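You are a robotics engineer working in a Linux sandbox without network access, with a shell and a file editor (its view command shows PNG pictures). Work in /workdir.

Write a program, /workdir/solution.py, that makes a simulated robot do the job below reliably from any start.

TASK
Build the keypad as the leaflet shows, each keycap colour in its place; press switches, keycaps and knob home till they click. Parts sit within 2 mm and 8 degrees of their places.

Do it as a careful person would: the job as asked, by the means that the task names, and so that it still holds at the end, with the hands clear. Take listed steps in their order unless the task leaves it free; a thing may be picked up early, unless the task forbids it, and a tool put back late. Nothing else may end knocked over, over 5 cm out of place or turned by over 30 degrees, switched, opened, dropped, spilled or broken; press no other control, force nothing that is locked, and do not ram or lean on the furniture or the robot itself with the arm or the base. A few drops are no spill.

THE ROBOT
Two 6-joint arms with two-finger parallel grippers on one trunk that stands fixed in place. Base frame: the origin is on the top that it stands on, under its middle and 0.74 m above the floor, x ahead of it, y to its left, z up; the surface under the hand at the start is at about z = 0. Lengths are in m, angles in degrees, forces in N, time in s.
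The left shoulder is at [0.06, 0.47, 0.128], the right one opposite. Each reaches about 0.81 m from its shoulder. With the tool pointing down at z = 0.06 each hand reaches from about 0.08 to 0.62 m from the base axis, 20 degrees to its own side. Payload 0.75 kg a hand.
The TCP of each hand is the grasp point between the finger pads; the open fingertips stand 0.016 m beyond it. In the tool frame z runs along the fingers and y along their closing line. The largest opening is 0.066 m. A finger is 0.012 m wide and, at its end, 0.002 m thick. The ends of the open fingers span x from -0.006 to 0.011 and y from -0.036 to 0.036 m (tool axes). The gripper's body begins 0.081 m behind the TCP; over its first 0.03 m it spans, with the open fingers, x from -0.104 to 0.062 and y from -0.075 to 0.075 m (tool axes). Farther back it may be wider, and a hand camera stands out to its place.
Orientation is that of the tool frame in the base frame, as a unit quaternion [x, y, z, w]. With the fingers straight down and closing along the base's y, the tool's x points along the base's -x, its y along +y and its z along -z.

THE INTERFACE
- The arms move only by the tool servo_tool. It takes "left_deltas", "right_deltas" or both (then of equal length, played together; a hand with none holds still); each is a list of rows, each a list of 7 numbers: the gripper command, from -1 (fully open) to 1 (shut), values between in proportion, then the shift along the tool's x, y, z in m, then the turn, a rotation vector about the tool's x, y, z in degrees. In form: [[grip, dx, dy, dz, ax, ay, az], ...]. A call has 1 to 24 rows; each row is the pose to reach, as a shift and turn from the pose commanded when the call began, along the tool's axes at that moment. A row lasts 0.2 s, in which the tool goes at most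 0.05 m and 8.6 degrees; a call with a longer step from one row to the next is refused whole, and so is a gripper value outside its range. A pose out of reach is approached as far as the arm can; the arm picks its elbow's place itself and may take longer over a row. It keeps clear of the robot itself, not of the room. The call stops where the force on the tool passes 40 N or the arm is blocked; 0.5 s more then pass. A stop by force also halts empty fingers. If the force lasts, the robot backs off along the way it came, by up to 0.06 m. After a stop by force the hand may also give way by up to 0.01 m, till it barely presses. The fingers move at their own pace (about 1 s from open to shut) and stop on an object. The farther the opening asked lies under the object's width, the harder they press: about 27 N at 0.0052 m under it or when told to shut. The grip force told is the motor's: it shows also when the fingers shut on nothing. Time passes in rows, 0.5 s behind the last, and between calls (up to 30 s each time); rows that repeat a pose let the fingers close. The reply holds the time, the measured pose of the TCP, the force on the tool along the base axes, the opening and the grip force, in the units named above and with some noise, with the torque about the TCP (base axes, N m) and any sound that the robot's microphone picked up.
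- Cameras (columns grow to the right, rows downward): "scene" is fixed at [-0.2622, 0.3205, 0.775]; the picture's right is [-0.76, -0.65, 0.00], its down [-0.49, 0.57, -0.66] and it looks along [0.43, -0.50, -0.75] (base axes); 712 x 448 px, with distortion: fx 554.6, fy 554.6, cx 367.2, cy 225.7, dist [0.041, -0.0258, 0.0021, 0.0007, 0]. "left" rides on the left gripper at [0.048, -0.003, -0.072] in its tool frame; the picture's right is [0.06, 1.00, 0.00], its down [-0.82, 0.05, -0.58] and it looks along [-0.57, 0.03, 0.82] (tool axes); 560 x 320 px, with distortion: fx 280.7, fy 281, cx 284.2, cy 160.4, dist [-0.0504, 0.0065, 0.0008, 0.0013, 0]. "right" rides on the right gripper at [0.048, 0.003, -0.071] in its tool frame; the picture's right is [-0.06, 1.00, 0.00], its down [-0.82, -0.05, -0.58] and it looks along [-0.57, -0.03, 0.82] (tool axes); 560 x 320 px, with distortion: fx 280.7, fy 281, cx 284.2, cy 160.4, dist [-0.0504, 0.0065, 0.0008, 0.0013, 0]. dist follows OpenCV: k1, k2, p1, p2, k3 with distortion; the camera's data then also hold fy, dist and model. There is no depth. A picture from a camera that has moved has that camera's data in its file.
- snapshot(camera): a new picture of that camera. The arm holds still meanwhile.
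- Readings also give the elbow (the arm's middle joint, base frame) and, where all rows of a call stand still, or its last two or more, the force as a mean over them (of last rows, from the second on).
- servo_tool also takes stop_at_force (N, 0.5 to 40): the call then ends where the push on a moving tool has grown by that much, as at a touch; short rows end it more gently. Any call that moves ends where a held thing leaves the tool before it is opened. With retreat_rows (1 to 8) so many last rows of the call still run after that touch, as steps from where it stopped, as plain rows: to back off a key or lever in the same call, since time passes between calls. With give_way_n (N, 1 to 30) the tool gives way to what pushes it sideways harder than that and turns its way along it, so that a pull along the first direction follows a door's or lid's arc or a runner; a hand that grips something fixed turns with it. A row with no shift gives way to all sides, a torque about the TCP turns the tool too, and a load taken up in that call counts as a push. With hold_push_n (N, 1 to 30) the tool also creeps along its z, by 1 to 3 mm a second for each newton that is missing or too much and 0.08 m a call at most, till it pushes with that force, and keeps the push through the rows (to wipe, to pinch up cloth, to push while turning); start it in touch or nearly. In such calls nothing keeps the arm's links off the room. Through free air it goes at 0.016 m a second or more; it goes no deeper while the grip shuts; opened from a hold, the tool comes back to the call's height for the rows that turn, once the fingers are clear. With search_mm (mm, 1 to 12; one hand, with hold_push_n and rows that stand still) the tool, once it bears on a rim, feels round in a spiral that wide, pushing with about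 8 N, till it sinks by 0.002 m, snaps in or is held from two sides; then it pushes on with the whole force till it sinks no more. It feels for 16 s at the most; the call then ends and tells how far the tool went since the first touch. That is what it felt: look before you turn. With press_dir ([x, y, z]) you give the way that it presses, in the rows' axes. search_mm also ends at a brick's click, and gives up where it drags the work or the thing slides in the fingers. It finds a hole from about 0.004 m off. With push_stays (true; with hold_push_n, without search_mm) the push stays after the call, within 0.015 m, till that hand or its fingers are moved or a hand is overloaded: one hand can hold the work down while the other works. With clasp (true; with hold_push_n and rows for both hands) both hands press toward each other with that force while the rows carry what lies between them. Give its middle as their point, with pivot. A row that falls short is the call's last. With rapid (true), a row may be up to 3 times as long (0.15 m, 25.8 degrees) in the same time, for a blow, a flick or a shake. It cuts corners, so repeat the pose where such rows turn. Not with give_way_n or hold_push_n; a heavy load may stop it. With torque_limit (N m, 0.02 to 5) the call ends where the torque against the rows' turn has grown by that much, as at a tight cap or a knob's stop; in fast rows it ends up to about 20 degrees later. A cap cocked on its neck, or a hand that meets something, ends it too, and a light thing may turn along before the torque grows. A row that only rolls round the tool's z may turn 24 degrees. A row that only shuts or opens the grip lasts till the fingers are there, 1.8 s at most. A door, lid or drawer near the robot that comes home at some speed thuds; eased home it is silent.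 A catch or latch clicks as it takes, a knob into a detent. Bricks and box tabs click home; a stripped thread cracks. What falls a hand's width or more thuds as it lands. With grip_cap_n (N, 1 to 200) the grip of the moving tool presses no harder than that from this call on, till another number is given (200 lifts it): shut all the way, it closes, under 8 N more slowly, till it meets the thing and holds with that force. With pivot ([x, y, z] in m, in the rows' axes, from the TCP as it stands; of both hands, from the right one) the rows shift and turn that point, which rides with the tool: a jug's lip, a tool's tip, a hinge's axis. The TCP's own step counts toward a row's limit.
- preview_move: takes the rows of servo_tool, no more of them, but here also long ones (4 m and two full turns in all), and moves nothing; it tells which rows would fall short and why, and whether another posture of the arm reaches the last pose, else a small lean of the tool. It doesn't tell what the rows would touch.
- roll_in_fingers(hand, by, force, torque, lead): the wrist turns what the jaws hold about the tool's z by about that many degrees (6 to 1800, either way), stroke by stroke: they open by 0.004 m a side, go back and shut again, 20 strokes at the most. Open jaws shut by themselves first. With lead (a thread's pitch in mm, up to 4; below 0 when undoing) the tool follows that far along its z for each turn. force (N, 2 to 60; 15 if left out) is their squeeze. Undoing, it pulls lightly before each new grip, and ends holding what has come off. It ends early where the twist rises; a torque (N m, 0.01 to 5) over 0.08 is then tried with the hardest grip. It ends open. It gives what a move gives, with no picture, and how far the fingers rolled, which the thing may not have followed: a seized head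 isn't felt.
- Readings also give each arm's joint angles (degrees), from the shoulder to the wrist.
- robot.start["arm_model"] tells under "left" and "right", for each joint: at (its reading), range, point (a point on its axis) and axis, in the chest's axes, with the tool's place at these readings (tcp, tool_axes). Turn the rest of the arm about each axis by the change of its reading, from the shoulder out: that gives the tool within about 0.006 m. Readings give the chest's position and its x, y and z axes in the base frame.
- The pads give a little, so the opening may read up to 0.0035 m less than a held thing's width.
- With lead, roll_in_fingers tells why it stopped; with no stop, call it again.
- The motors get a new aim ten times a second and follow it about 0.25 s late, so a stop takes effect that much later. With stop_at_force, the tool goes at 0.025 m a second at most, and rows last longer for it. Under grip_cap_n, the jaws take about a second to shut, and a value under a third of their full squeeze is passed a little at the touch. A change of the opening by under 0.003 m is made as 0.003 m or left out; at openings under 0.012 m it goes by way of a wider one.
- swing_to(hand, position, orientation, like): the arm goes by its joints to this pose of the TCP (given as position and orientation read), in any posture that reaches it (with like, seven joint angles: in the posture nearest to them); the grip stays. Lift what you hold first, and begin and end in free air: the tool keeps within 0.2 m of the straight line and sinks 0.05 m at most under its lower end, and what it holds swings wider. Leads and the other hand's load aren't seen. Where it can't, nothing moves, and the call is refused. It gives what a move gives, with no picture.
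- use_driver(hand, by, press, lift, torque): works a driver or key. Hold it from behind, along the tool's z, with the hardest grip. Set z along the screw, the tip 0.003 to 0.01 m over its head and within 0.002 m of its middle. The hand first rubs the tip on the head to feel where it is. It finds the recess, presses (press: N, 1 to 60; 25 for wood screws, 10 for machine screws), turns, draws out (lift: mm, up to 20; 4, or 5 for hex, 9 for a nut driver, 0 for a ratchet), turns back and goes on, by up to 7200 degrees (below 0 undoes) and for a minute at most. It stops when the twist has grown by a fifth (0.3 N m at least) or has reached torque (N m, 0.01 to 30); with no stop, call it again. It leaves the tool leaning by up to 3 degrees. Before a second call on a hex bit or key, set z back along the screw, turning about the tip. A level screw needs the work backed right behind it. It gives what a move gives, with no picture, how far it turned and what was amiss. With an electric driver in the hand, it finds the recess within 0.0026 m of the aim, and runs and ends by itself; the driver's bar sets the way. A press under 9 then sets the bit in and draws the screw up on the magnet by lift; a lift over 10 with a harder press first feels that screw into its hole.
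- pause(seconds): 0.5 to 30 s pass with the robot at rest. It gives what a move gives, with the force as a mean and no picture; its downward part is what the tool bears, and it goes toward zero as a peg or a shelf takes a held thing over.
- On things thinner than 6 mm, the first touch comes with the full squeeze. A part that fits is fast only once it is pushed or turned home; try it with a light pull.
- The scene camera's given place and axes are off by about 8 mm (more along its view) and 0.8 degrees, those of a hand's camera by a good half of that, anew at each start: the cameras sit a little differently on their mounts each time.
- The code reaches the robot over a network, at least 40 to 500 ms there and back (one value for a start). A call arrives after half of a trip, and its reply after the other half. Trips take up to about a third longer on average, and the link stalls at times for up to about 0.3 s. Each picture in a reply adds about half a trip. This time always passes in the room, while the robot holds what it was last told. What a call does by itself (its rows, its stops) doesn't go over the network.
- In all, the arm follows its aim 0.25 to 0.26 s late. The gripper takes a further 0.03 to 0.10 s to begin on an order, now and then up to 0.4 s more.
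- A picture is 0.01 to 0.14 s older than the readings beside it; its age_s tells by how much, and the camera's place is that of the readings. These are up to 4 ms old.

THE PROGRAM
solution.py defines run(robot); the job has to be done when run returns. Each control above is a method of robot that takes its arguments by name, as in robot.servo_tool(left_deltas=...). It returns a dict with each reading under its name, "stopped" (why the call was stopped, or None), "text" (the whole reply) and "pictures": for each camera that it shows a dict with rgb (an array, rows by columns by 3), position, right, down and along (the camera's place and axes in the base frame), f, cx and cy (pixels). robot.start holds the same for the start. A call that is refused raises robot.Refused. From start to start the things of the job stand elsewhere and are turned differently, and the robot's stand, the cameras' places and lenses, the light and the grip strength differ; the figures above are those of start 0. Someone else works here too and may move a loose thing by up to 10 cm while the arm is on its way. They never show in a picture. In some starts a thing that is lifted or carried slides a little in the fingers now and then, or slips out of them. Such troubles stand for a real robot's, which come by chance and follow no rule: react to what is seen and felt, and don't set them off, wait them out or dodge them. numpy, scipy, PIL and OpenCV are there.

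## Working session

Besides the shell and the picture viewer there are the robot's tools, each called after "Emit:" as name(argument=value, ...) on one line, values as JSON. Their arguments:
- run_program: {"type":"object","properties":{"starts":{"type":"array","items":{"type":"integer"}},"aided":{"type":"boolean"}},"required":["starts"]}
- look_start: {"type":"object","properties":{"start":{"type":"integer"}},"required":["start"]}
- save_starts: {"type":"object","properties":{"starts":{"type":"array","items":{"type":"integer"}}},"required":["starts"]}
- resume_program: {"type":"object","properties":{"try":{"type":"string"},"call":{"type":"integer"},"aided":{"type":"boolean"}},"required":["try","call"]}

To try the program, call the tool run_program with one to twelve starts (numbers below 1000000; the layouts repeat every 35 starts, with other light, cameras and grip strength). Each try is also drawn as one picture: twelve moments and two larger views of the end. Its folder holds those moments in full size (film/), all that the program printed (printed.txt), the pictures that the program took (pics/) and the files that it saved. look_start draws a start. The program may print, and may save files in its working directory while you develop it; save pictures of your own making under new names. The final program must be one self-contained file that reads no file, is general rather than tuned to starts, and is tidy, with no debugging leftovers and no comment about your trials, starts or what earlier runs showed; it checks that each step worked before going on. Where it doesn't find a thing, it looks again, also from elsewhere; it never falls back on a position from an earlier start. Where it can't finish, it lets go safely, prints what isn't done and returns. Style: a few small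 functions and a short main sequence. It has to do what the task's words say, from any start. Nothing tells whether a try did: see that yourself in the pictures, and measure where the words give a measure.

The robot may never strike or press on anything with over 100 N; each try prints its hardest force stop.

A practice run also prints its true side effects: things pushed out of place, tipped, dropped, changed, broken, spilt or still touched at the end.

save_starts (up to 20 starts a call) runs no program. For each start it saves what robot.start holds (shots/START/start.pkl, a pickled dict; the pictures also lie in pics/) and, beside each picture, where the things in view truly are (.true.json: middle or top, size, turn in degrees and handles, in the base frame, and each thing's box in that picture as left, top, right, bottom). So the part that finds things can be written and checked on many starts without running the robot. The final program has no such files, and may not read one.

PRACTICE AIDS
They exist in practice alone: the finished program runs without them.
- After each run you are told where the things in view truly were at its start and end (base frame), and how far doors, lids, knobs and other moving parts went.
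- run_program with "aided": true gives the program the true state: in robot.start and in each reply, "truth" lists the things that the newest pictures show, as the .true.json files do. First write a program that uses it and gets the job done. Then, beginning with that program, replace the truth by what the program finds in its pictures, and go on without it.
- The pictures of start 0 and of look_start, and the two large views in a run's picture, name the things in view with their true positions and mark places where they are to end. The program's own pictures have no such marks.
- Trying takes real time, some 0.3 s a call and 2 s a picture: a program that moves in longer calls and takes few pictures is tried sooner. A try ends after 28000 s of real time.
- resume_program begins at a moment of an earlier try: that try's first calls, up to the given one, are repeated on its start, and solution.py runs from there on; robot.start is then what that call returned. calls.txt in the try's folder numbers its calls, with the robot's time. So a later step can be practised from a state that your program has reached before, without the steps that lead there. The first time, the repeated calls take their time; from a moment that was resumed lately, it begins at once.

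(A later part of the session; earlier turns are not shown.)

Emit:
run_program(starts=[89,90,91,93,94,97,98,99,100,101,102,103])

```text
start 89: the program ran to its end; ended at 1152 s after 651 calls; force stops 0; side effects: none; picture: runs/041_start89/film.png
truly, at the start (base frame, m): keypad case middle [0.288, -0.123, 0.016], turned 84.0 degrees; key switch middle [0.326, -0.317, 0.008], turned 44.0 degrees; red keycap middle [0.373, -0.168, 0.005], turned -107.0 degrees; key switch middle [0.178, -0.034, 0.008], turned -162.0 degrees; yellow keycap middle [0.384, -0.313, 0.005], turned 15.0 degrees; key switch middle [0.425, -0.085, 0.008], turned -44.0 degrees; green keycap middle [0.414, -0.227, 0.005], turned -78.0 degrees; key switch middle [0.147, -0.103, 0.008], turned -101.0 degrees; blue keycap middle [0.143, -0.141, 0.005], turned 50.0 degrees; key switch middle [0.396, 0.073, 0.008], turned 6.0 degrees; white keycap middle [0.235, -0.274, 0.005], turned 97.0 degrees; key switch middle [0.343, -0.266, 0.008], turned 173.0 degrees; purple keycap middle [0.27, -0.34, 0.005], turned 5.0 degrees; volume knob middle [0.411, -0.429, 0.008], turned 2.0 degrees; gold cover plate middle [0.423, 0.51, 0.014], turned -88.0 degrees; cover rest middle [0.423, 0.51, 0.006], turned -90.0 degrees
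truly, at the end (base frame, m): keypad case middle [0.288, -0.123, 0.016], turned 84.0 degrees; red keycap middle [0.264, -0.167, 0.03], turned -96.0 degrees; yellow keycap middle [0.266, -0.142, 0.03], turned 84.0 degrees; green keycap middle [0.269, -0.117, 0.03], turned -6.0 degrees; blue keycap middle [0.304, -0.171, 0.03], turned 84.0 degrees; white keycap middle [0.306, -0.146, 0.03], turned 175.0 degrees; purple keycap middle [0.308, -0.121, 0.03], turned 84.0 degrees; volume knob middle [0.302, -0.082, 0.029], turned 57.0 degrees; clock base middle [0.303, 0.51, 0.024], turned -90.0 degrees; round buzzer middle [0.333, 0.335, 0.006], turned -90.0 degrees; gold cover plate middle [0.423, 0.51, 0.014], turned -88.0 degrees; black sleeve middle [0.388, 0.335, 0.01], turned 90.0 degrees; controller chip middle [0.273, 0.335, 0.004], turned -85.0 degrees; cover rest middle [0.423, 0.51, 0.006], turned -90.0 degrees; brass thumb nut middle [0.445, 0.33, 0.007], turned -90.0 degrees; black sleeve middle [0.388, 0.28, 0.01], turned 90.0 degrees
........................................................................................................................................................................................................................................................................................................................................................................................................................................................................................................................................................................................................................................................................................................................................................................................................................................................................................................................................................................................................................................................................................................................................................................................................................................................................................................................................................................................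...........................................................................................................................................................................................................................................................................................................................................................................................................................................................................................................................................................................................................................................................................................................................................................................................................................................................................................................................................................................................................................................................................................................................................................................................................

start 90: the program ran to its end; ended at 1007 s after 622 calls; force stops 0; side effects: none; picture: runs/041_start90/film.png
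truly, at the start (base frame, m): keypad case middle [0.216, -0.04, 0.016], turned 109.0 degrees; key switch middle [0.335, 0.025, 0.008], turned -58.0 degrees; key switch middle [0.396, -0.013, 0.008], turned -13.0 degrees; yellow keycap middle [0.212, -0.417, 0.005], turned 137.0 degrees; key switch middle [0.114, 0.017, 0.008], turned -128.0 degrees; green keycap middle [0.341, -0.141, 0.005], turned 128.0 degrees; key switch middle [0.243, 0.161, 0.008], turned 125.0 degrees; blue keycap middle [0.299, -0.302, 0.005], turned 117.0 degrees; key switch middle [0.279, -0.232, 0.008], turned 73.0 degrees; white keycap middle [0.222, -0.245, 0.005], turned 101.0 degrees; key switch middle [0.318, -0.211, 0.008], turned 70.0 degrees; purple keycap middle [0.094, -0.204, 0.005], turned 22.0 degrees; volume knob middle [0.398, -0.178, 0.008], turned -149.0 degrees; gold cover plate middle [0.373, 0.46, 0.014], turned -88.0 degrees; cover rest middle [0.373, 0.46, 0.006], turned -90.0 degrees; clock leaflet middle [0.567, 0.46, 0.133], turned -90.0 degrees
truly, at the end (base frame, m): keypad case middle [0.215, -0.043, 0.016], turned 109.0 degrees; key switch middle [0.249, -0.08, 0.021], turned -71.0 degrees; red keycap middle [0.211, -0.093, 0.03], turned -160.0 degrees; key switch middle [0.241, -0.056, 0.021], turned 19.0 degrees; yellow keycap middle [0.203, -0.069, 0.03], turned -162.0 degrees; key switch middle [0.233, -0.032, 0.021], turned -71.0 degrees; green keycap middle [0.195, -0.045, 0.03], turned -161.0 degrees; key switch middle [0.195, -0.045, 0.021], turned 110.0 degrees; blue keycap middle [0.249, -0.08, 0.03], turned -161.0 degrees; key switch middle [0.203, -0.069, 0.021], turned 109.0 degrees; white keycap middle [0.241, -0.056, 0.03], turned -157.0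 degrees; key switch middle [0.211, -0.093, 0.021], turned 109.0 degrees; purple keycap middle [0.233, -0.032, 0.03], turned -70.0 degrees; volume knob middle [0.211, 0.0, 0.029], turned -116.0 degrees; gold cover plate middle [0.373, 0.46, 0.014], turned -88.0 degrees; clock leaflet middle [0.567, 0.46, 0.133], turned -90.0 degrees
.................................................................................................................................................................................................................................................................................................................................................................................................................................................................................................................................................................................................................................................................................................................................................................................................................................................................................................................................................................................................................................................................................................................................................................................................................................................................................................................................................................................................................................................................................................................................................................................................................................................................................................................................................................................................................................................................................................................................................................................................................................................................................................................................................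..................................................................................................................................................................................................................................................................................................................................................................................................................................................

start 91: the program ran to its end; ended at 850 s after 554 calls; force stops 0; side effects: none; picture: runs/041_start91/film.png
truly, at the start (base frame, m): keypad case middle [0.311, 0.009, 0.016], turned -92.0 degrees; key switch middle [0.327, -0.318, 0.008], turned -45.0 degrees; red keycap middle [0.219, -0.414, 0.005], turned 144.0 degrees; key switch middle [0.222, -0.2, 0.008], turned -174.0 degrees; yellow keycap middle [0.353, -0.124, 0.005], turned -45.0 degrees; key switch middle [0.102, 0.09, 0.008], turned 77.0 degrees; green keycap middle [0.231, -0.338, 0.005], turned -151.0 degrees; blue keycap middle [0.173, -0.238, 0.005], turned -112.0 degrees; key switch middle [0.118, -0.221, 0.008], turned -146.0 degrees; white keycap middle [0.191, -0.491, 0.005], turned 92.0 degrees; key switch middle [0.126, 0.055, 0.008], turned -6.0 degrees; purple keycap middle [0.214, -0.246, 0.005], turned -105.0 degrees; volume knob middle [0.193, -0.084, 0.008], turned -177.0 degrees; clock leaflet middle [0.517, 0.46, 0.133], turned -90.0 degrees; gold cover plate middle [0.323, 0.46, 0.014], turned -88.0 degrees; brass thumb nut middle [0.345, 0.28, 0.007], turned -90.0 degrees
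truly, at the end (base frame, m): keypad case middle [0.31, 0.006, 0.016], turned -91.0 degrees; key switch middle [0.33, 0.027, 0.021], turned 180.0 degrees; red keycap middle [0.33, 0.052, 0.03], turned 90.0 degrees; yellow keycap middle [0.33, 0.027, 0.03], turned 179.0 degrees; key switch middle [0.29, 0.028, 0.021], turned 90.0 degrees; green keycap middle [0.33, 0.002, 0.03], turned -90.0 degrees; blue keycap middle [0.29, 0.053, 0.03], turned 89.0 degrees; white keycap middle [0.29, 0.028, 0.03], turned -1.0 degrees; key switch middle [0.29, 0.053, 0.021], turned -91.0 degrees; purple keycap middle [0.29, 0.003, 0.03], turned -91.0 degrees; volume knob middle [0.299, -0.035, 0.029], turned 163.0 degrees; gold cover plate middle [0.323, 0.46, 0.014], turned -88.0 degrees; clock leaflet middle [0.517, 0.46, 0.133], turned -90.0 degrees; black sleeve middle [0.288, 0.285, 0.01], turned 90.0 degrees; brass thumb nut middle [0.345, 0.28, 0.007], turned -90.0 degrees; round buzzer middle [0.233, 0.285, 0.006], turned -90.0 degrees
.......................................................................................................................................................................................................................................................................................................................................................................................................................................................................................................................................................................................................................................................................................................................................................................................................................................................................................................................................................................................................................................................................................................................................................................................................................................................................................................................................................................................................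............................................................................................................................................................................................................................................................................................................................................................................................................................................................................................................................................................................................................................................................................................................................................................................................................................................................................................................................................................................................................................................................................................................................................................................................

start 93: the program ran to its end; ended at 693 s after 461 calls; force stops 0; side effects: none; picture: runs/041_start93/film.png
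truly, at the start (base frame, m): keypad case middle [0.149, -0.255, 0.016], turned -19.0 degrees; key switch middle [0.299, -0.071, 0.008], turned -174.0 degrees; red keycap middle [0.255, -0.133, 0.005], turned 160.0 degrees; key switch middle [0.216, -0.05, 0.008], turned 127.0 degrees; yellow keycap middle [0.315, -0.379, 0.005], turned 8.0 degrees; key switch middle [0.27, 0.005, 0.008], turned -80.0 degrees; green keycap middle [0.127, -0.019, 0.005], turned 117.0 degrees; key switch middle [0.149, -0.075, 0.008], turned 161.0 degrees; blue keycap middle [0.136, -0.358, 0.005], turned 95.0 degrees; key switch middle [0.26, 0.13, 0.008], turned -39.0 degrees; white keycap middle [0.21, -0.126, 0.005], turned -90.0 degrees; key switch middle [0.162, -0.149, 0.008], turned 62.0 degrees; purple keycap middle [0.291, -0.312, 0.005], turned -95.0 degrees; volume knob middle [0.426, -0.348, 0.008], turned 118.0 degrees; clock leaflet middle [0.517, 0.51, 0.133], turned -90.0 degrees; brass thumb nut middle [0.345, 0.33, 0.007], turned -90.0 degrees
truly, at the end (base frame, m): keypad case middle [0.149, -0.257, 0.016], turned -18.0 degrees; red keycap middle [0.112, -0.223, 0.03], turned 72.0 degrees; yellow keycap middle [0.135, -0.231, 0.03], turned 161.0 degrees; green keycap middle [0.159, -0.239, 0.03], turned 72.0 degrees; blue keycap middle [0.099, -0.261, 0.03], turned -18.0 degrees; white keycap middle [0.123, -0.269, 0.03], turned 162.0 degrees; purple keycap middle [0.146, -0.277, 0.03], turned -18.0 degrees; volume knob middle [0.186, -0.28, 0.029], turned 87.0 degrees; black sleeve middle [0.288, 0.335, 0.01], turned 90.0 degrees; brass thumb nut middle [0.345, 0.33, 0.007], turned -90.0 degrees; clock leaflet middle [0.517, 0.51, 0.133], turned -90.0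 degrees; black sleeve middle [0.288, 0.28, 0.01], turned 90.0 degrees; brass thumb nut middle [0.345, 0.27, 0.007], turned -90.0 degrees; blue timer module middle [0.233, 0.26, 0.006], turned -82.0 degrees; red power module middle [0.173, 0.26, 0.008], turned -96.0 degrees; keypad leaflet middle [0.526, -0.083, 0.133], turned -93.0 degrees
.........................................................................................................................................................................................................................................................................................................................................................................................................................................................................................................................................................................................................................................................................................................................................................................................................................................................................................................................................................................................................................................................................................................................................................................................................................................................................................................................................................................................................................................................................................................................................................................................................................................................................................................................................................................................................................................................................................................................................................................................................................................................................................................................................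..........................................................................................................................................................................................................................................................................................................................................................................................................................................................

start 94: the program ran to its end; ended at 869 s after 596 calls; force stops 0; side effects: none; picture: runs/041_start94/film.png
truly, at the start (base frame, m): keypad case middle [0.289, -0.065, 0.016], turned 179.0 degrees; key switch middle [0.425, -0.164, 0.008], turned -5.0 degrees; red keycap middle [0.205, -0.379, 0.005], turned 101.0 degrees; key switch middle [0.317, 0.053, 0.008], turned 94.0 degrees; yellow keycap middle [0.267, -0.367, 0.005], turned -89.0 degrees; key switch middle [0.321, -0.283, 0.008], turned 145.0 degrees; green keycap middle [0.401, -0.207, 0.005], turned -145.0 degrees; key switch middle [0.4, -0.311, 0.008], turned -152.0 degrees; blue keycap middle [0.408, -0.445, 0.005], turned 172.0 degrees; key switch middle [0.219, -0.162, 0.008], turned -21.0 degrees; white keycap middle [0.207, -0.513, 0.005], turned 10.0 degrees; key switch middle [0.448, 0.005, 0.008], turned -113.0 degrees; purple keycap middle [0.456, -0.447, 0.005], turned -125.0 degrees; volume knob middle [0.352, -0.379, 0.008], turned -140.0 degrees; gold cover plate middle [0.423, 0.46, 0.014], turned -88.0 degrees; cover rest middle [0.423, 0.46, 0.006], turned -90.0 degrees
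truly, at the end (base frame, m): keypad case middle [0.288, -0.066, 0.016], turned 178.0 degrees; red keycap middle [0.333, -0.088, 0.03], turned 178.0 degrees; yellow keycap middle [0.309, -0.087, 0.03], turned -92.0 degrees; green keycap middle [0.284, -0.086, 0.03], turned 178.0 degrees; blue keycap middle [0.335, -0.048, 0.03], turned -92.0 degrees; white keycap middle [0.31, -0.047, 0.03], turned -2.0 degrees; purple keycap middle [0.285, -0.046, 0.03], turned -92.0 degrees; volume knob middle [0.247, -0.055, 0.029], turned -92.0 degrees; clock base middle [0.303, 0.46, 0.024], turned -90.0 degrees; gold cover plate middle [0.423, 0.46, 0.014], turned -88.0 degrees; cover rest middle [0.423, 0.46, 0.006], turned -90.0 degrees; round buzzer middle [0.333, 0.285, 0.006], turned -90.0 degrees; black sleeve middle [0.388, 0.285, 0.01], turned 90.0 degrees; controller chip middle [0.273, 0.285, 0.004], turned -85.0 degrees; digit tube middle [0.307, 0.639, 0.039], turned -65.0 degrees; digit tube middle [0.359, 0.639, 0.039], turned -118.0 degrees
......................................................................................................................................................................................................................................................................................................................................................................................................................................................................................................................................................................................................................................................................................................................................................................................................................................................................................................................................................................................................................................................................................................................................................................................................................................................................................................................................................................................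.............................................................................................................................................................................................................................................................................................................................................................................................................................................................................................................................................................................................................................................................................................................................................................................................................................................................................................................................................................................................................................................................................................................................................................................................................

start 97: the program ran to its end; ended at 935 s after 642 calls; force stops 0; side effects: none; picture: runs/041_start97/film.png
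truly, at the start (base frame, m): keypad case middle [0.323, -0.204, 0.016], turned -13.0 degrees; key switch middle [0.116, -0.297, 0.008], turned 81.0 degrees; red keycap middle [0.237, -0.084, 0.005], turned -49.0 degrees; key switch middle [0.341, 0.022, 0.008], turned 102.0 degrees; yellow keycap middle [0.155, -0.222, 0.005], turned -70.0 degrees; key switch middle [0.36, -0.124, 0.008], turned -54.0 degrees; green keycap middle [0.302, -0.355, 0.005], turned -15.0 degrees; key switch middle [0.113, -0.187, 0.008], turned 17.0 degrees; blue keycap middle [0.34, -0.347, 0.005], turned -105.0 degrees; key switch middle [0.295, 0.003, 0.008], turned 142.0 degrees; white keycap middle [0.306, -0.064, 0.005], turned -156.0 degrees; key switch middle [0.268, 0.063, 0.008], turned -126.0 degrees; purple keycap middle [0.164, -0.04, 0.005], turned 84.0 degrees; volume knob middle [0.174, -0.294, 0.008], turned 78.0 degrees; keypad leaflet middle [0.523, -0.145, 0.133], turned -91.0 degrees; blue timer module middle [0.283, 0.26, 0.006], turned -82.0 degrees
truly, at the end (base frame, m): keypad case middle [0.323, -0.205, 0.016], turned -12.0 degrees; key switch middle [0.331, -0.186, 0.021], turned 77.0 degrees; red keycap middle [0.282, -0.175, 0.03], turned -12.0 degrees; key switch middle [0.274, -0.214, 0.021], turned 77.0 degrees; yellow keycap middle [0.307, -0.181, 0.03], turned 167.0 degrees; key switch middle [0.282, -0.175, 0.021], turned -12.0 degrees; green keycap middle [0.331, -0.186, 0.03], turned -12.0 degrees; blue keycap middle [0.274, -0.214, 0.03], turned -11.0 degrees; key switch middle [0.307, -0.181, 0.021], turned 78.0 degrees; white keycap middle [0.298, -0.22, 0.03], turned 168.0 degrees; key switch middle [0.322, -0.225, 0.021], turned -12.0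 degrees; purple keycap middle [0.322, -0.225, 0.03], turned 78.0 degrees; volume knob middle [0.362, -0.223, 0.029], turned 47.0 degrees; gold cover plate middle [0.373, 0.51, 0.014], turned -88.0 degrees; cover rest middle [0.373, 0.51, 0.006], turned -90.0 degrees; clock base middle [0.253, 0.51, 0.024], turned -90.0 degrees
......................................................................................................................................................................................................................................................................................................................................................................................................................................................................................................................................................................................................................................................................................................................................................................................................................................................................................................................................................................................................................................................................................................................................................................................................................................................................................................................................................................................................................................................................................................................................................................................................................................................................................................................................................................................................................................................................................................................................................................................................................................................................................................................................................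.............................................................................................................................................................................................................................................................................................................................................................................................................................................

start 98: the program ran to its end; ended at 834 s after 501 calls; force stops 0; side effects: none; picture: runs/041_start98/film.png
truly, at the start (base frame, m): keypad case middle [0.179, 0.04, 0.016], turned 156.0 degrees; key switch middle [0.156, 0.171, 0.008], turned -17.0 degrees; red keycap middle [0.228, -0.336, 0.005], turned -48.0 degrees; key switch middle [0.341, -0.01, 0.008], turned -62.0 degrees; yellow keycap middle [0.4, 0.032, 0.005], turned -76.0 degrees; key switch middle [0.139, -0.237, 0.008], turned -111.0 degrees; green keycap middle [0.179, -0.21, 0.005], turned -38.0 degrees; key switch middle [0.31, -0.33, 0.008], turned 172.0 degrees; blue keycap middle [0.274, -0.097, 0.005], turned -136.0 degrees; key switch middle [0.199, -0.138, 0.008], turned -28.0 degrees; white keycap middle [0.244, -0.162, 0.005], turned 34.0 degrees; key switch middle [0.222, -0.059, 0.008], turned 43.0 degrees; purple keycap middle [0.415, -0.276, 0.005], turned 64.0 degrees; volume knob middle [0.295, 0.021, 0.008], turned 161.0 degrees; blue timer module middle [0.283, 0.26, 0.006], turned -82.0 degrees; red power module middle [0.223, 0.26, 0.008], turned -96.0 degrees
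truly, at the end (base frame, m): keypad case middle [0.179, 0.039, 0.016], turned 155.0 degrees; key switch middle [0.183, 0.059, 0.021], turned 65.0 degrees; red keycap middle [0.212, 0.002, 0.03], turned -24.0 degrees; yellow keycap middle [0.189, 0.012, 0.03], turned -24.0 degrees; green keycap middle [0.167, 0.023, 0.03], turned -117.0 degrees; key switch middle [0.206, 0.049, 0.021], turned -25.0 degrees; blue keycap middle [0.229, 0.038, 0.03], turned -115.0 degrees; key switch middle [0.167, 0.023, 0.021], turned -114.0 degrees; white keycap middle [0.206, 0.049, 0.03], turned 156.0 degrees; purple keycap middle [0.183, 0.059, 0.03], turned -24.0 degrees; volume knob middle [0.145, 0.066, 0.029], turned -168.0 degrees; black sleeve middle [0.338, 0.335, 0.01], turned 90.0 degrees; round buzzer middle [0.283, 0.335, 0.006], turned -90.0 degrees; brass thumb nut middle [0.395, 0.33, 0.007], turned -90.0 degrees; controller chip middle [0.223, 0.335, 0.004], turned -85.0 degrees; black sleeve middle [0.338, 0.28, 0.01], turned 90.0 degrees
..........................................................................................................................................................................................................................................................................................................................................................................................................................................................................................................................................................................................................................................................................................................................................................................................................................................................................................................................................................................................................................................................................................................................................................................................................................................................................................................................................................................................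.........................................................................................................................................................................................................................................................................................................................................................................................................................................................................................................................................................................................................................................................................................................................................................................................................................................................................................................................................................................................................................................................................................................................................................................................................

start 99: the program ran to its end; ended at 933 s after 634 calls; force stops 0; side effects: none; picture: runs/041_start99/film.png
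truly, at the start (base frame, m): keypad case middle [0.037, -0.291, 0.016], turned -110.0 degrees; key switch middle [0.269, 0.086, 0.008], turned -176.0 degrees; red keycap middle [0.324, -0.193, 0.005], turned -68.0 degrees; key switch middle [0.199, -0.176, 0.008], turned -59.0 degrees; yellow keycap middle [0.225, -0.115, 0.005], turned -23.0 degrees; key switch middle [0.285, -0.084, 0.008], turned -44.0 degrees; green keycap middle [0.315, -0.348, 0.005], turned -40.0 degrees; key switch middle [0.231, 0.059, 0.008], turned 123.0 degrees; blue keycap middle [0.337, -0.289, 0.005], turned 62.0 degrees; key switch middle [0.134, 0.116, 0.008], turned 13.0 degrees; white keycap middle [0.238, 0.017, 0.005], turned 54.0 degrees; key switch middle [0.38, -0.176, 0.008], turned -19.0 degrees; purple keycap middle [0.263, -0.176, 0.005], turned 139.0 degrees; volume knob middle [0.378, -0.402, 0.008], turned -132.0 degrees; clock leaflet middle [0.567, 0.51, 0.133], turned -90.0 degrees; gold cover plate middle [0.373, 0.51, 0.014], turned -88.0 degrees
truly, at the end (base frame, m): keypad case middle [0.075, -0.289, 0.016], turned -134.0 degrees; red keycap middle [0.121, -0.27, 0.03], turned -44.0 degrees; yellow keycap middle [0.104, -0.288, 0.03], turned -45.0 degrees; green keycap middle [0.086, -0.306, 0.03], turned -44.0 degrees; blue keycap middle [0.092, -0.243, 0.03], turned 46.0 degrees; key switch middle [0.058, -0.278, 0.021], turned 136.0 degrees; white keycap middle [0.075, -0.26, 0.03], turned 136.0 degrees; purple keycap middle [0.058, -0.278, 0.03], turned 136.0 degrees; volume knob middle [0.038, -0.313, 0.029], turned -103.0 degrees; black sleeve middle [0.338, 0.335, 0.01], turned 90.0 degrees; brass thumb nut middle [0.395, 0.33, 0.007], turned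 -90.0 degrees; black sleeve middle [0.338, 0.28, 0.01], turned 90.0 degrees; clock leaflet middle [0.567, 0.51, 0.133], turned -90.0 degrees; brass thumb nut middle [0.395, 0.27, 0.007], turned -90.0 degrees; blue timer module middle [0.283, 0.26, 0.006], turned -82.0 degrees; red power module middle [0.223, 0.26, 0.008], turned -96.0 degrees
......................................................................................................................................................................................................................................................................................................................................................................................................................................................................................................................................................................................................................................................................................................................................................................................................................................................................................................................................................................................................................................................................................................................................................................................................................................................................................................................................................................................................................................................................................................................................................................................................................................................................................................................................................................................................................................................................................................................................................................................................................................................................................................................................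.............................................................................................................................................................................................................................................................................................................................................................................................................................................................

start 100: the program ran to its end; ended at 719 s after 618 calls; force stops 0; side effects: none; picture: runs/041_start100/film.png
truly, at the start (base frame, m): keypad case middle [0.167, -0.322, 0.016], turned -29.0 degrees; key switch middle [0.402, -0.066, 0.008], turned 5.0 degrees; red keycap middle [0.27, -0.165, 0.005], turned -168.0 degrees; key switch middle [0.28, -0.049, 0.008], turned 57.0 degrees; yellow keycap middle [0.291, -0.3, 0.005], turned 141.0 degrees; key switch middle [0.375, -0.026, 0.008], turned 33.0 degrees; green keycap middle [0.375, -0.104, 0.005], turned -147.0 degrees; key switch middle [0.352, 0.093, 0.008], turned 171.0 degrees; blue keycap middle [0.263, -0.212, 0.005], turned 138.0 degrees; key switch middle [0.337, -0.22, 0.008], turned 152.0 degrees; white keycap middle [0.327, -0.067, 0.005], turned -58.0 degrees; key switch middle [0.087, -0.056, 0.008], turned 29.0 degrees; purple keycap middle [0.391, -0.4, 0.005], turned 119.0 degrees; volume knob middle [0.232, -0.483, 0.008], turned -2.0 degrees; gold cover plate middle [0.423, 0.46, 0.014], turned -88.0 degrees; cover rest middle [0.423, 0.46, 0.006], turned -90.0 degrees
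truly, at the end (base frame, m): keypad case middle [0.166, -0.325, 0.016], turned -28.0 degrees; red keycap middle [0.135, -0.286, 0.03], turned 152.0 degrees; key switch middle [0.135, -0.286, 0.021], turned 62.0 degrees; yellow keycap middle [0.157, -0.297, 0.03], turned 63.0 degrees; key switch middle [0.116, -0.321, 0.021], turned 62.0 degrees; green keycap middle [0.179, -0.309, 0.03], turned 152.0 degrees; blue keycap middle [0.116, -0.321, 0.03], turned 152.0 degrees; white keycap middle [0.138, -0.333, 0.03], turned -118.0 degrees; purple keycap middle [0.16, -0.344, 0.03], turned 62.0 degrees; volume knob middle [0.198, -0.353, 0.029], turned 41.0 degrees; gold cover plate middle [0.423, 0.46, 0.014], turned -88.0 degrees; cover rest middle [0.423, 0.46, 0.006], turned -90.0 degrees; round buzzer middle [0.333, 0.285, 0.006], turned -90.0 degrees; black sleeve middle [0.388, 0.285, 0.01], turned 90.0 degrees; controller chip middle [0.273, 0.285, 0.004], turned -85.0 degrees; digit tube middle [0.359, 0.639, 0.039], turned -118.0 degrees
......................................................................................................................................................................................................................................................................................................................................................................................................................................................................................................................................................................................................................................................................................................................................................................................................................................................................................................................................................................................................................................................................................................................................................................................................................................................................................................................................................................................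.............................................................................................................................................................................................................................................................................................................................................................................................................................................................................................................................................................................................................................................................................................................................................................................................................................................................................................................................................................................................................................................................................................................................................................................................................

start 101: the program did not end by itself; ended at 109 s after 71 calls; force stops 0; side effects: none; picture: runs/041_start101/film.png
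truly, at the start (base frame, m): keypad case middle [0.281, -0.107, 0.016], turned -127.0 degrees; key switch middle [0.371, -0.237, 0.008], turned -53.0 degrees; red keycap middle [0.394, -0.432, 0.005], turned -4.0 degrees; key switch middle [0.362, 0.046, 0.008], turned -109.0 degrees; yellow keycap middle [0.218, 0.046, 0.005], turned 38.0 degrees; key switch middle [0.289, 0.129, 0.008], turned -159.0 degrees; green keycap middle [0.395, -0.046, 0.005], turned 37.0 degrees; key switch middle [0.449, -0.239, 0.008], turned 158.0 degrees; blue keycap middle [0.438, -0.45, 0.005], turned -47.0 degrees; key switch middle [0.328, 0.124, 0.008], turned -139.0 degrees; white keycap middle [0.408, -0.249, 0.005], turned 96.0 degrees; key switch middle [0.115, 0.019, 0.008], turned -1.0 degrees; purple keycap middle [0.139, -0.174, 0.005], turned 65.0 degrees; volume knob middle [0.293, -0.229, 0.008], turned -163.0 degrees; blue timer module middle [0.333, 0.21, 0.006], turned -82.0 degrees; red power module middle [0.273, 0.21, 0.008], turned -96.0 degrees
truly, at the end (base frame, m): keypad case middle [0.281, -0.107, 0.016], turned -127.0 degrees; key switch middle [0.371, -0.237, 0.008], turned -53.0 degrees; red keycap middle [0.394, -0.432, 0.005], turned -4.0 degrees; key switch middle [0.362, 0.046, 0.008], turned -109.0 degrees; yellow keycap middle [0.218, 0.046, 0.005], turned 38.0 degrees; key switch middle [0.289, 0.129, 0.008], turned -159.0 degrees; green keycap middle [0.395, -0.046, 0.005], turned 37.0 degrees; key switch middle [0.449, -0.239, 0.008], turned 158.0 degrees; blue keycap middle [0.438, -0.45, 0.005], turned -47.0 degrees; key switch middle [0.328, 0.124, 0.008], turned -139.0 degrees; white keycap middle [0.408, -0.249, 0.005], turned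 96.0 degrees; key switch middle [0.115, 0.019, 0.008], turned -1.0 degrees; purple keycap middle [0.139, -0.174, 0.005], turned 65.0 degrees; volume knob middle [0.293, -0.229, 0.008], turned -163.0 degrees; clock base middle [0.303, 0.46, 0.024], turned -90.0 degrees; gold cover plate middle [0.423, 0.46, 0.014], turned -88.0 degrees
  52   76.0 spot case 287 [281.75 -99.87   0.  ] rpy [   0.      0.   -128.11]
  71  108.9 study 0.94 278 [ 0.03 -0.01  0.05 -1.06  1.04  0.03 -0.01 -0.   -0.  ]
  71  108.9 study 0.92 276 [ 0.05 -0.09  0.1  -1.26  1.   -0.62  0.61 -0.13 -0.07]
  71  108.9 study 0.94 269 [-0.12  0.04 -0.03 -1.14  0.96 -1.15  0.31 -0.01 -0.01]
  71  108.9 study 1.00 271 [-0.17  0.02 -0.04 -1.13  1.   -1.26  0.61 -0.09 -0.05]
  71  108.9 spot case 246 [ 277.27 -100.99    0.  ] rpy [   0.      0.   -127.45]
  71  108.9 spot case 230 [ 272.78 -105.53    0.  ] rpy [   0.      0.   -128.36]

start 102: the program ran to its end; ended at 950 s after 637 calls; force stops 0; side effects: none; picture: runs/041_start102/film.png
truly, at the start (base frame, m): keypad case middle [0.134, -0.007, 0.016], turned -119.0 degrees; key switch middle [0.215, -0.218, 0.008], turned 134.0 degrees; red keycap middle [0.249, -0.134, 0.005], turned 109.0 degrees; key switch middle [0.27, 0.089, 0.008], turned 99.0 degrees; yellow keycap middle [0.334, -0.07, 0.005], turned -24.0 degrees; key switch middle [0.399, -0.002, 0.008], turned -52.0 degrees; green keycap middle [0.334, 0.013, 0.005], turned 26.0 degrees; key switch middle [0.37, -0.262, 0.008], turned -118.0 degrees; blue keycap middle [0.295, -0.163, 0.005], turned 59.0 degrees; key switch middle [0.35, 0.066, 0.008], turned -168.0 degrees; white keycap middle [0.291, -0.332, 0.005], turned -103.0 degrees; key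 switch middle [0.208, 0.117, 0.008], turned -176.0 degrees; purple keycap middle [0.208, -0.29, 0.005], turned -174.0 degrees; volume knob middle [0.351, -0.2, 0.008], turned 79.0 degrees; blue timer module middle [0.283, 0.26, 0.006], turned -82.0 degrees; black sleeve middle [0.338, 0.28, 0.01], turned 90.0 degrees
truly, at the end (base frame, m): keypad case middle [0.134, -0.007, 0.016], turned -119.0 degrees; red keycap middle [0.174, 0.023, 0.03], turned 61.0 degrees; yellow keycap middle [0.162, 0.002, 0.03], turned -121.0 degrees; green keycap middle [0.15, -0.02, 0.03], turned 60.0 degrees; blue keycap middle [0.139, 0.043, 0.03], turned -29.0 degrees; key switch middle [0.139, 0.043, 0.021], turned -120.0 degrees; white keycap middle [0.127, 0.021, 0.03], turned -30.0 degrees; key switch middle [0.15, -0.02, 0.021], turned -119.0 degrees; purple keycap middle [0.115, -0.001, 0.03], turned 150.0 degrees; volume knob middle [0.105, -0.039, 0.029], turned 33.0 degrees; gold cover plate middle [0.373, 0.51, 0.014], turned -88.0 degrees; cover rest middle [0.373, 0.51, 0.006], turned -90.0 degrees; clock base middle [0.253, 0.51, 0.024], turned -90.0 degrees; black sleeve middle [0.338, 0.335, 0.01], turned 90.0 degrees; round buzzer middle [0.283, 0.335, 0.006], turned -90.0 degrees; brass thumb nut middle [0.395, 0.33, 0.007], turned -90.0 degrees
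................................................................................................................................................................................................................................................................................................................................................................................................................................................................................................................................................................................................................................................................................................................................................................................................................................................................................................................................................................................................................................................................................................................................................................................................................................................................................................................................................................................................................................................................................................................................................................................................................................................................................................................................................................................................................................................................................................................................................................................................................................................................................................................................................................................................................................................................................................................................................................................................................................................................................................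...................................................................................................

start 103: the program ran to its end; ended at 847 s after 604 calls; force stops 0; side effects: none; picture: runs/041_start103/film.png
truly, at the start (base frame, m): keypad case middle [0.143, -0.233, 0.016], turned 26.0 degrees; key switch middle [0.174, 0.094, 0.008], turned -122.0 degrees; red keycap middle [0.396, -0.238, 0.005], turned 89.0 degrees; key switch middle [0.23, 0.035, 0.008], turned 69.0 degrees; yellow keycap middle [0.22, -0.129, 0.005], turned 100.0 degrees; key switch middle [0.438, 0.066, 0.008], turned 146.0 degrees; green keycap middle [0.234, -0.478, 0.005], turned -97.0 degrees; key switch middle [0.355, 0.012, 0.008], turned -24.0 degrees; blue keycap middle [0.292, -0.314, 0.005], turned -64.0 degrees; key switch middle [0.259, -0.144, 0.008], turned -124.0 degrees; white keycap middle [0.348, -0.171, 0.005], turned -172.0 degrees; key switch middle [0.309, -0.118, 0.008], turned -161.0 degrees; purple keycap middle [0.423, -0.058, 0.005], turned -177.0 degrees; volume knob middle [0.329, -0.39, 0.008], turned 126.0 degrees; gold cover plate middle [0.423, 0.46, 0.014], turned -88.0 degrees; cover rest middle [0.423, 0.46, 0.006], turned -90.0 degrees
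truly, at the end (base frame, m): keypad case middle [0.143, -0.235, 0.016], turned 25.0 degrees; red keycap middle [0.093, -0.236, 0.03], turned 116.0 degrees; yellow keycap middle [0.115, -0.226, 0.03], turned 25.0 degrees; green keycap middle [0.138, -0.215, 0.03], turned -64.0 degrees; blue keycap middle [0.11, -0.272, 0.03], turned 25.0 degrees; white keycap middle [0.132, -0.262, 0.03], turned -155.0 degrees; purple keycap middle [0.155, -0.251, 0.03], turned 111.0 degrees; volume knob middle [0.185, -0.226, 0.029], turned 159.0 degrees; clock base middle [0.303, 0.46, 0.024], turned -90.0 degrees; gold cover plate middle [0.423, 0.46, 0.014], turned -88.0 degrees; cover rest middle [0.423, 0.46, 0.006], turned -90.0 degrees; round buzzer middle [0.333, 0.285, 0.006], turned -90.0 degrees; black sleeve middle [0.388, 0.285, 0.01], turned 90.0 degrees; controller chip middle [0.273, 0.285, 0.004], turned -85.0 degrees; digit tube middle [0.359, 0.639, 0.039], turned -118.0 degrees; brass thumb nut middle [0.445, 0.28, 0.007], turned -90.0 degrees
...................................................................................................................................................................................................................................................................................................................................................................................................................................................................................................................................................................................................................................................................................................................................................................................................................................................................................................................................................................................................................................................................................................................................................................................................................................................................................................................................................................................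................................................................................................................................................................................................................................................................................................................................................................................................................................................................................................................................................................................................................................................................................................................................................................................................................................................................................................................................................................................................................................................................................................................................................................................................................
```

```bash
cd /workdir; ls; ls src tools; wc -l src/*; python tools/sum.py 041 | tail -40
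```

```text
out
pics
runs
shots
solution.py
src
start0
tools
src:
10_kin.py
20_shapes.py
30_vision.py
40_arm.py
50_room.py
55_finding.py
57_fallen.py
60_bench.py
70_job.py

tools:
base.py
build.sh
cal1.py
cal2.py
cal3.py
cal4.py
calls.py
clk.py
common.py
crops.py
dbg1.py
dbg2.py
det0.py
dev.py
dims.py
drop.py
drop2.py
drop3.py
ed.py
fing.py
fl.py
fric.py
fric2.py
fric3.py
fric4.py
held.py
kin.py
kz.py
lags.py
leaf.py
leaf2.py
lg.py
lines.py
mock.py
mont.py
need.py
noise.py
plans.py
plot.py
pop.py
prev.py
prev2.py
prev3.py
prev4.py
prev5.py
prev6.py
prev7.py
pull.py
pulltest.py
replay.py
rp.py
shape.py
sheet.py
skip.py
stats.py
stiff.py
sum.py
surv.py
t_core.py
top.py
v0.py
wall.py
why.py
x1.py
x2.py
x3.py
x4.py
x5.py
x6.py
x7.py
   116 src/10_kin.py
   147 src/20_shapes.py
   280 src/30_vision.py
   250 src/40_arm.py
   134 src/50_room.py
   133 src/55_finding.py
   105 src/57_fallen.py
   347 src/60_bench.py
   477 src/70_job.py
  1989 total
041_start100  oooo+++++++++++++ <75 swi0''dp=1 <103 swi0'''''dps''''sd'dp=1 <167 swi0' SLIPPED(switch [@177)+ <187 swi0'''''d'dp=1 <242 swi0''dp=1 <278 swi-22'''dp'T=1 <327 swi-29''dp'T=1 <363 red0''dp=1 <389 yel0''dp=1 <417 gre0''dp=1 <457 blu-8'''dp=1 <498 whi0''dp=1 <543 pur0'''dp=1 <574 kno0''dps''T=1
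041_start101  oooo
041_start102  xooooooo+++++++++++++ <72 swi-8'''''dp=1 <103 swi-8' ABORT(False@131) <132 swi-7>SS <148 swi-15''dp=1 <174 swi-15''''dp'T=1 <216 swiL-15ooooo''''dp=1 <278 swiL-22''''dp=1 <307 swi-22''dp=1 <335 red-8''dp=1 <360 yelL-8'''''dp=1 <411 greL-15'''dp=1 <439 blu-22''dp=1 <467 whi0>' <486 whiL-22'''''dp=1 <522 pur0>' <543 purL-29''dp=1 <572 kno-22''dps BLOCKED(@607)S''T=1
041_start103  oooo+++++++++++++ <71 swi-8'''''dp=1 <103 swi0''''dp=1 <134 swi0''''dp=1 <164 swi-8'''''''''d''''''d'dp=1 <227 swi0''' SLIPPED(switch [365.68@241)+ <247 swi0' SLIPPED(None [365.49@256) <256 swi0'''dp=1 <287 swi29'' SLIPPED(None [446.82@298) <298 swi29''''''dp=1 <335 red-8''dp=1 <368 yel0'''dp=1 <401 gre0''''dp=1 <432 blu0'''dp=1 <461 whi0''dp=1 <486 pur0'''s'''sdp'T=1 <536 kno0''''''sd'sd''dp'T=1
041_start89  oooo+++++++++++++ <72 swi0''d'dp=1 <105 swi0 LOST(switch@111)+ <115 swi0'''d''dp=1 <151 swi-8' SLIPPED(switch [@164)SSe RESCUE(switch right@193)'e RESCUE(switch right@232)'e RESCUE(switch right@271)'+ <294 swi8''dp=1 <321 swi-8'''dp=1 <362 swi0 LOST(switch@368)e RESCUE(switch right@381)'''+ <409 swi0''dp=1 <434 swi-22''dp=1 <461 red0'''dp=1 <488 yel0''''dp=1 <517 gre0'''dp=1 <544 blu-8''dp=1 <570 whi0''dp=1 <596 pur0''dp=1 <621 kno0'''dp=1
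041_start90  oooo+++++++++++++ <72 swi0''=1 <94 swi0''dp=1 <120 swiL0ooooo''dp=1 <177 swiL8'''''''d''''''d'''dp=1 <240 swi-8'' SLIPPED(switch [369.09@258)SSe RESCUE(switch right@280)'+ <303 swi0'''dp=1 <330 swiL-22'''''d'''d''''''d'''dp=1 <408 red-29'''dp=1 <442 yel0'''dp=1 <471 gre0''''''dp=1 <505 blu0''dp=1 <531 whi0's'dp=1 <559 pur-22'''dp=1 <588 kno0''''dp=1
041_start91  oooo+++++++++++++ <72 swi-8'''d'''dp=1 <110 swi-8'''dp=1 <139 swi0''''d SLIPPED(switch [347.04@175)S=1 <189 swiL-8ooooo BLOCKED(@237) <237 swiL-15'''dp=1 <266 swiL-22''dp=1 <291 swi43''''''dp=1 <335 red-8'''''dp=1 <370 yel-8''dp=1 <398 gre0'''dp=1 <426 blu-8''dp=1 <462 whi-8''dp=1 <491 pur0'''dp=1 <520 kno0''''dp=1
041_start93  oooo+++++++++++++ <72 swi-8''dp=1 <97 swi0'' SLIPPED(switch [212.68@109)+ <115 swi0'''d'dp=1 <149 swi0''dp=1 <176 swi-15''dp'T=1 <212 swi-8'''dp=1 <240 swi-22''dp=1 <267 red-8''dp=1 <292 yel0''dp=1 <320 gre-15''dp=1 <355 blu-22''dp=1 <380 whi-8''dp=1 <405 pur0''dp=1 <432 kno0''dp=1
041_start94  oooo+++++++++++++ <71 swi0''''dp=1 <100 swi0'''' SLIPPED(switch [315.55@123)S=1 <137 swi0'' SLIPPED(switch [290.28@154)Se RESCUE(switch right@182)'SS+ <219 swi-8'''dp=1 <247 swi-8''dp=1 <274 swi0'''''d''''dp=1 <318 swi-15'''''dp'T=1 <373 red0''dp=1 <400 yel0''dp=1 <426 gre0''dp=1 <452 blu0'''dp=1 <493 whi0''''dp=1 <525 pur0''dp=1 <552 kno0'''dps'T=1
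041_start97  oooo+++++++++++++ <74 swi0''''dp=1 <105 swi0' SLIPPED(None [308.17@114) <116 swi0'''=1 <144 swi-8'''dp=1 <171 swi-8'' SLIPPED(switch [@186)SSee RESCUE(switch right@240)'e RESCUE(switch right@279)'+ <309 swi0 LOST(switch@316)e RESCUE(switch right@330)'''+ <358 swi0''dp=1 <383 swi0''dp=1 <408 swi0'''''dp=1 <439 red0''''dp=1 <468 yel0''dp=1 <495 gre0''''dp=1 <526 blu0''dp=1 <553 whi0''dp=1 <579 pur0''dp=1 <605 kno0''''''dp=1
041_start98  oooo+++++++++++++ <71 swi0''dp=1 <96 swi0''dp=1 <121 swi-8''d''''dp=1 <159 swi0'''''dp=1 <190 swi0''d'dp=1 <223 swiL0ooooo''dp=1 <279 red0'''dp=1 <309 yelL0''dp=1 <339 gre-8's''dp=1 <369 blu0''sdp=1 <395 whi0''dp=1 <421 pur-8''''sdp=1 <451 knoL-8'''dps''T=1
041_start99  oooo+++++++++++++ <66 swi-22'''dp=1 SLIDE(switch right@96)'ooo <137 swi-15'''s'''dp=1 <171 swi-22'''dp=1 <200 swi-22'''dp=1 <228 swi-29''dp=1 <253 swiL-15>ooooo' <309 swi-35 LOST(switch@324)+ <328 swi-35'''dp=1 <360 red-8''dp=1 <386 yel-15''dp=1 <413 gre-22''=1 <435 blu-22''''dp=1 <464 whi-29''dp=1 <494 pur-35''dps'T'U <539 pur-33>SS <555 pur-35''dp'T=1 <596 kno-29''dps'T=1
```

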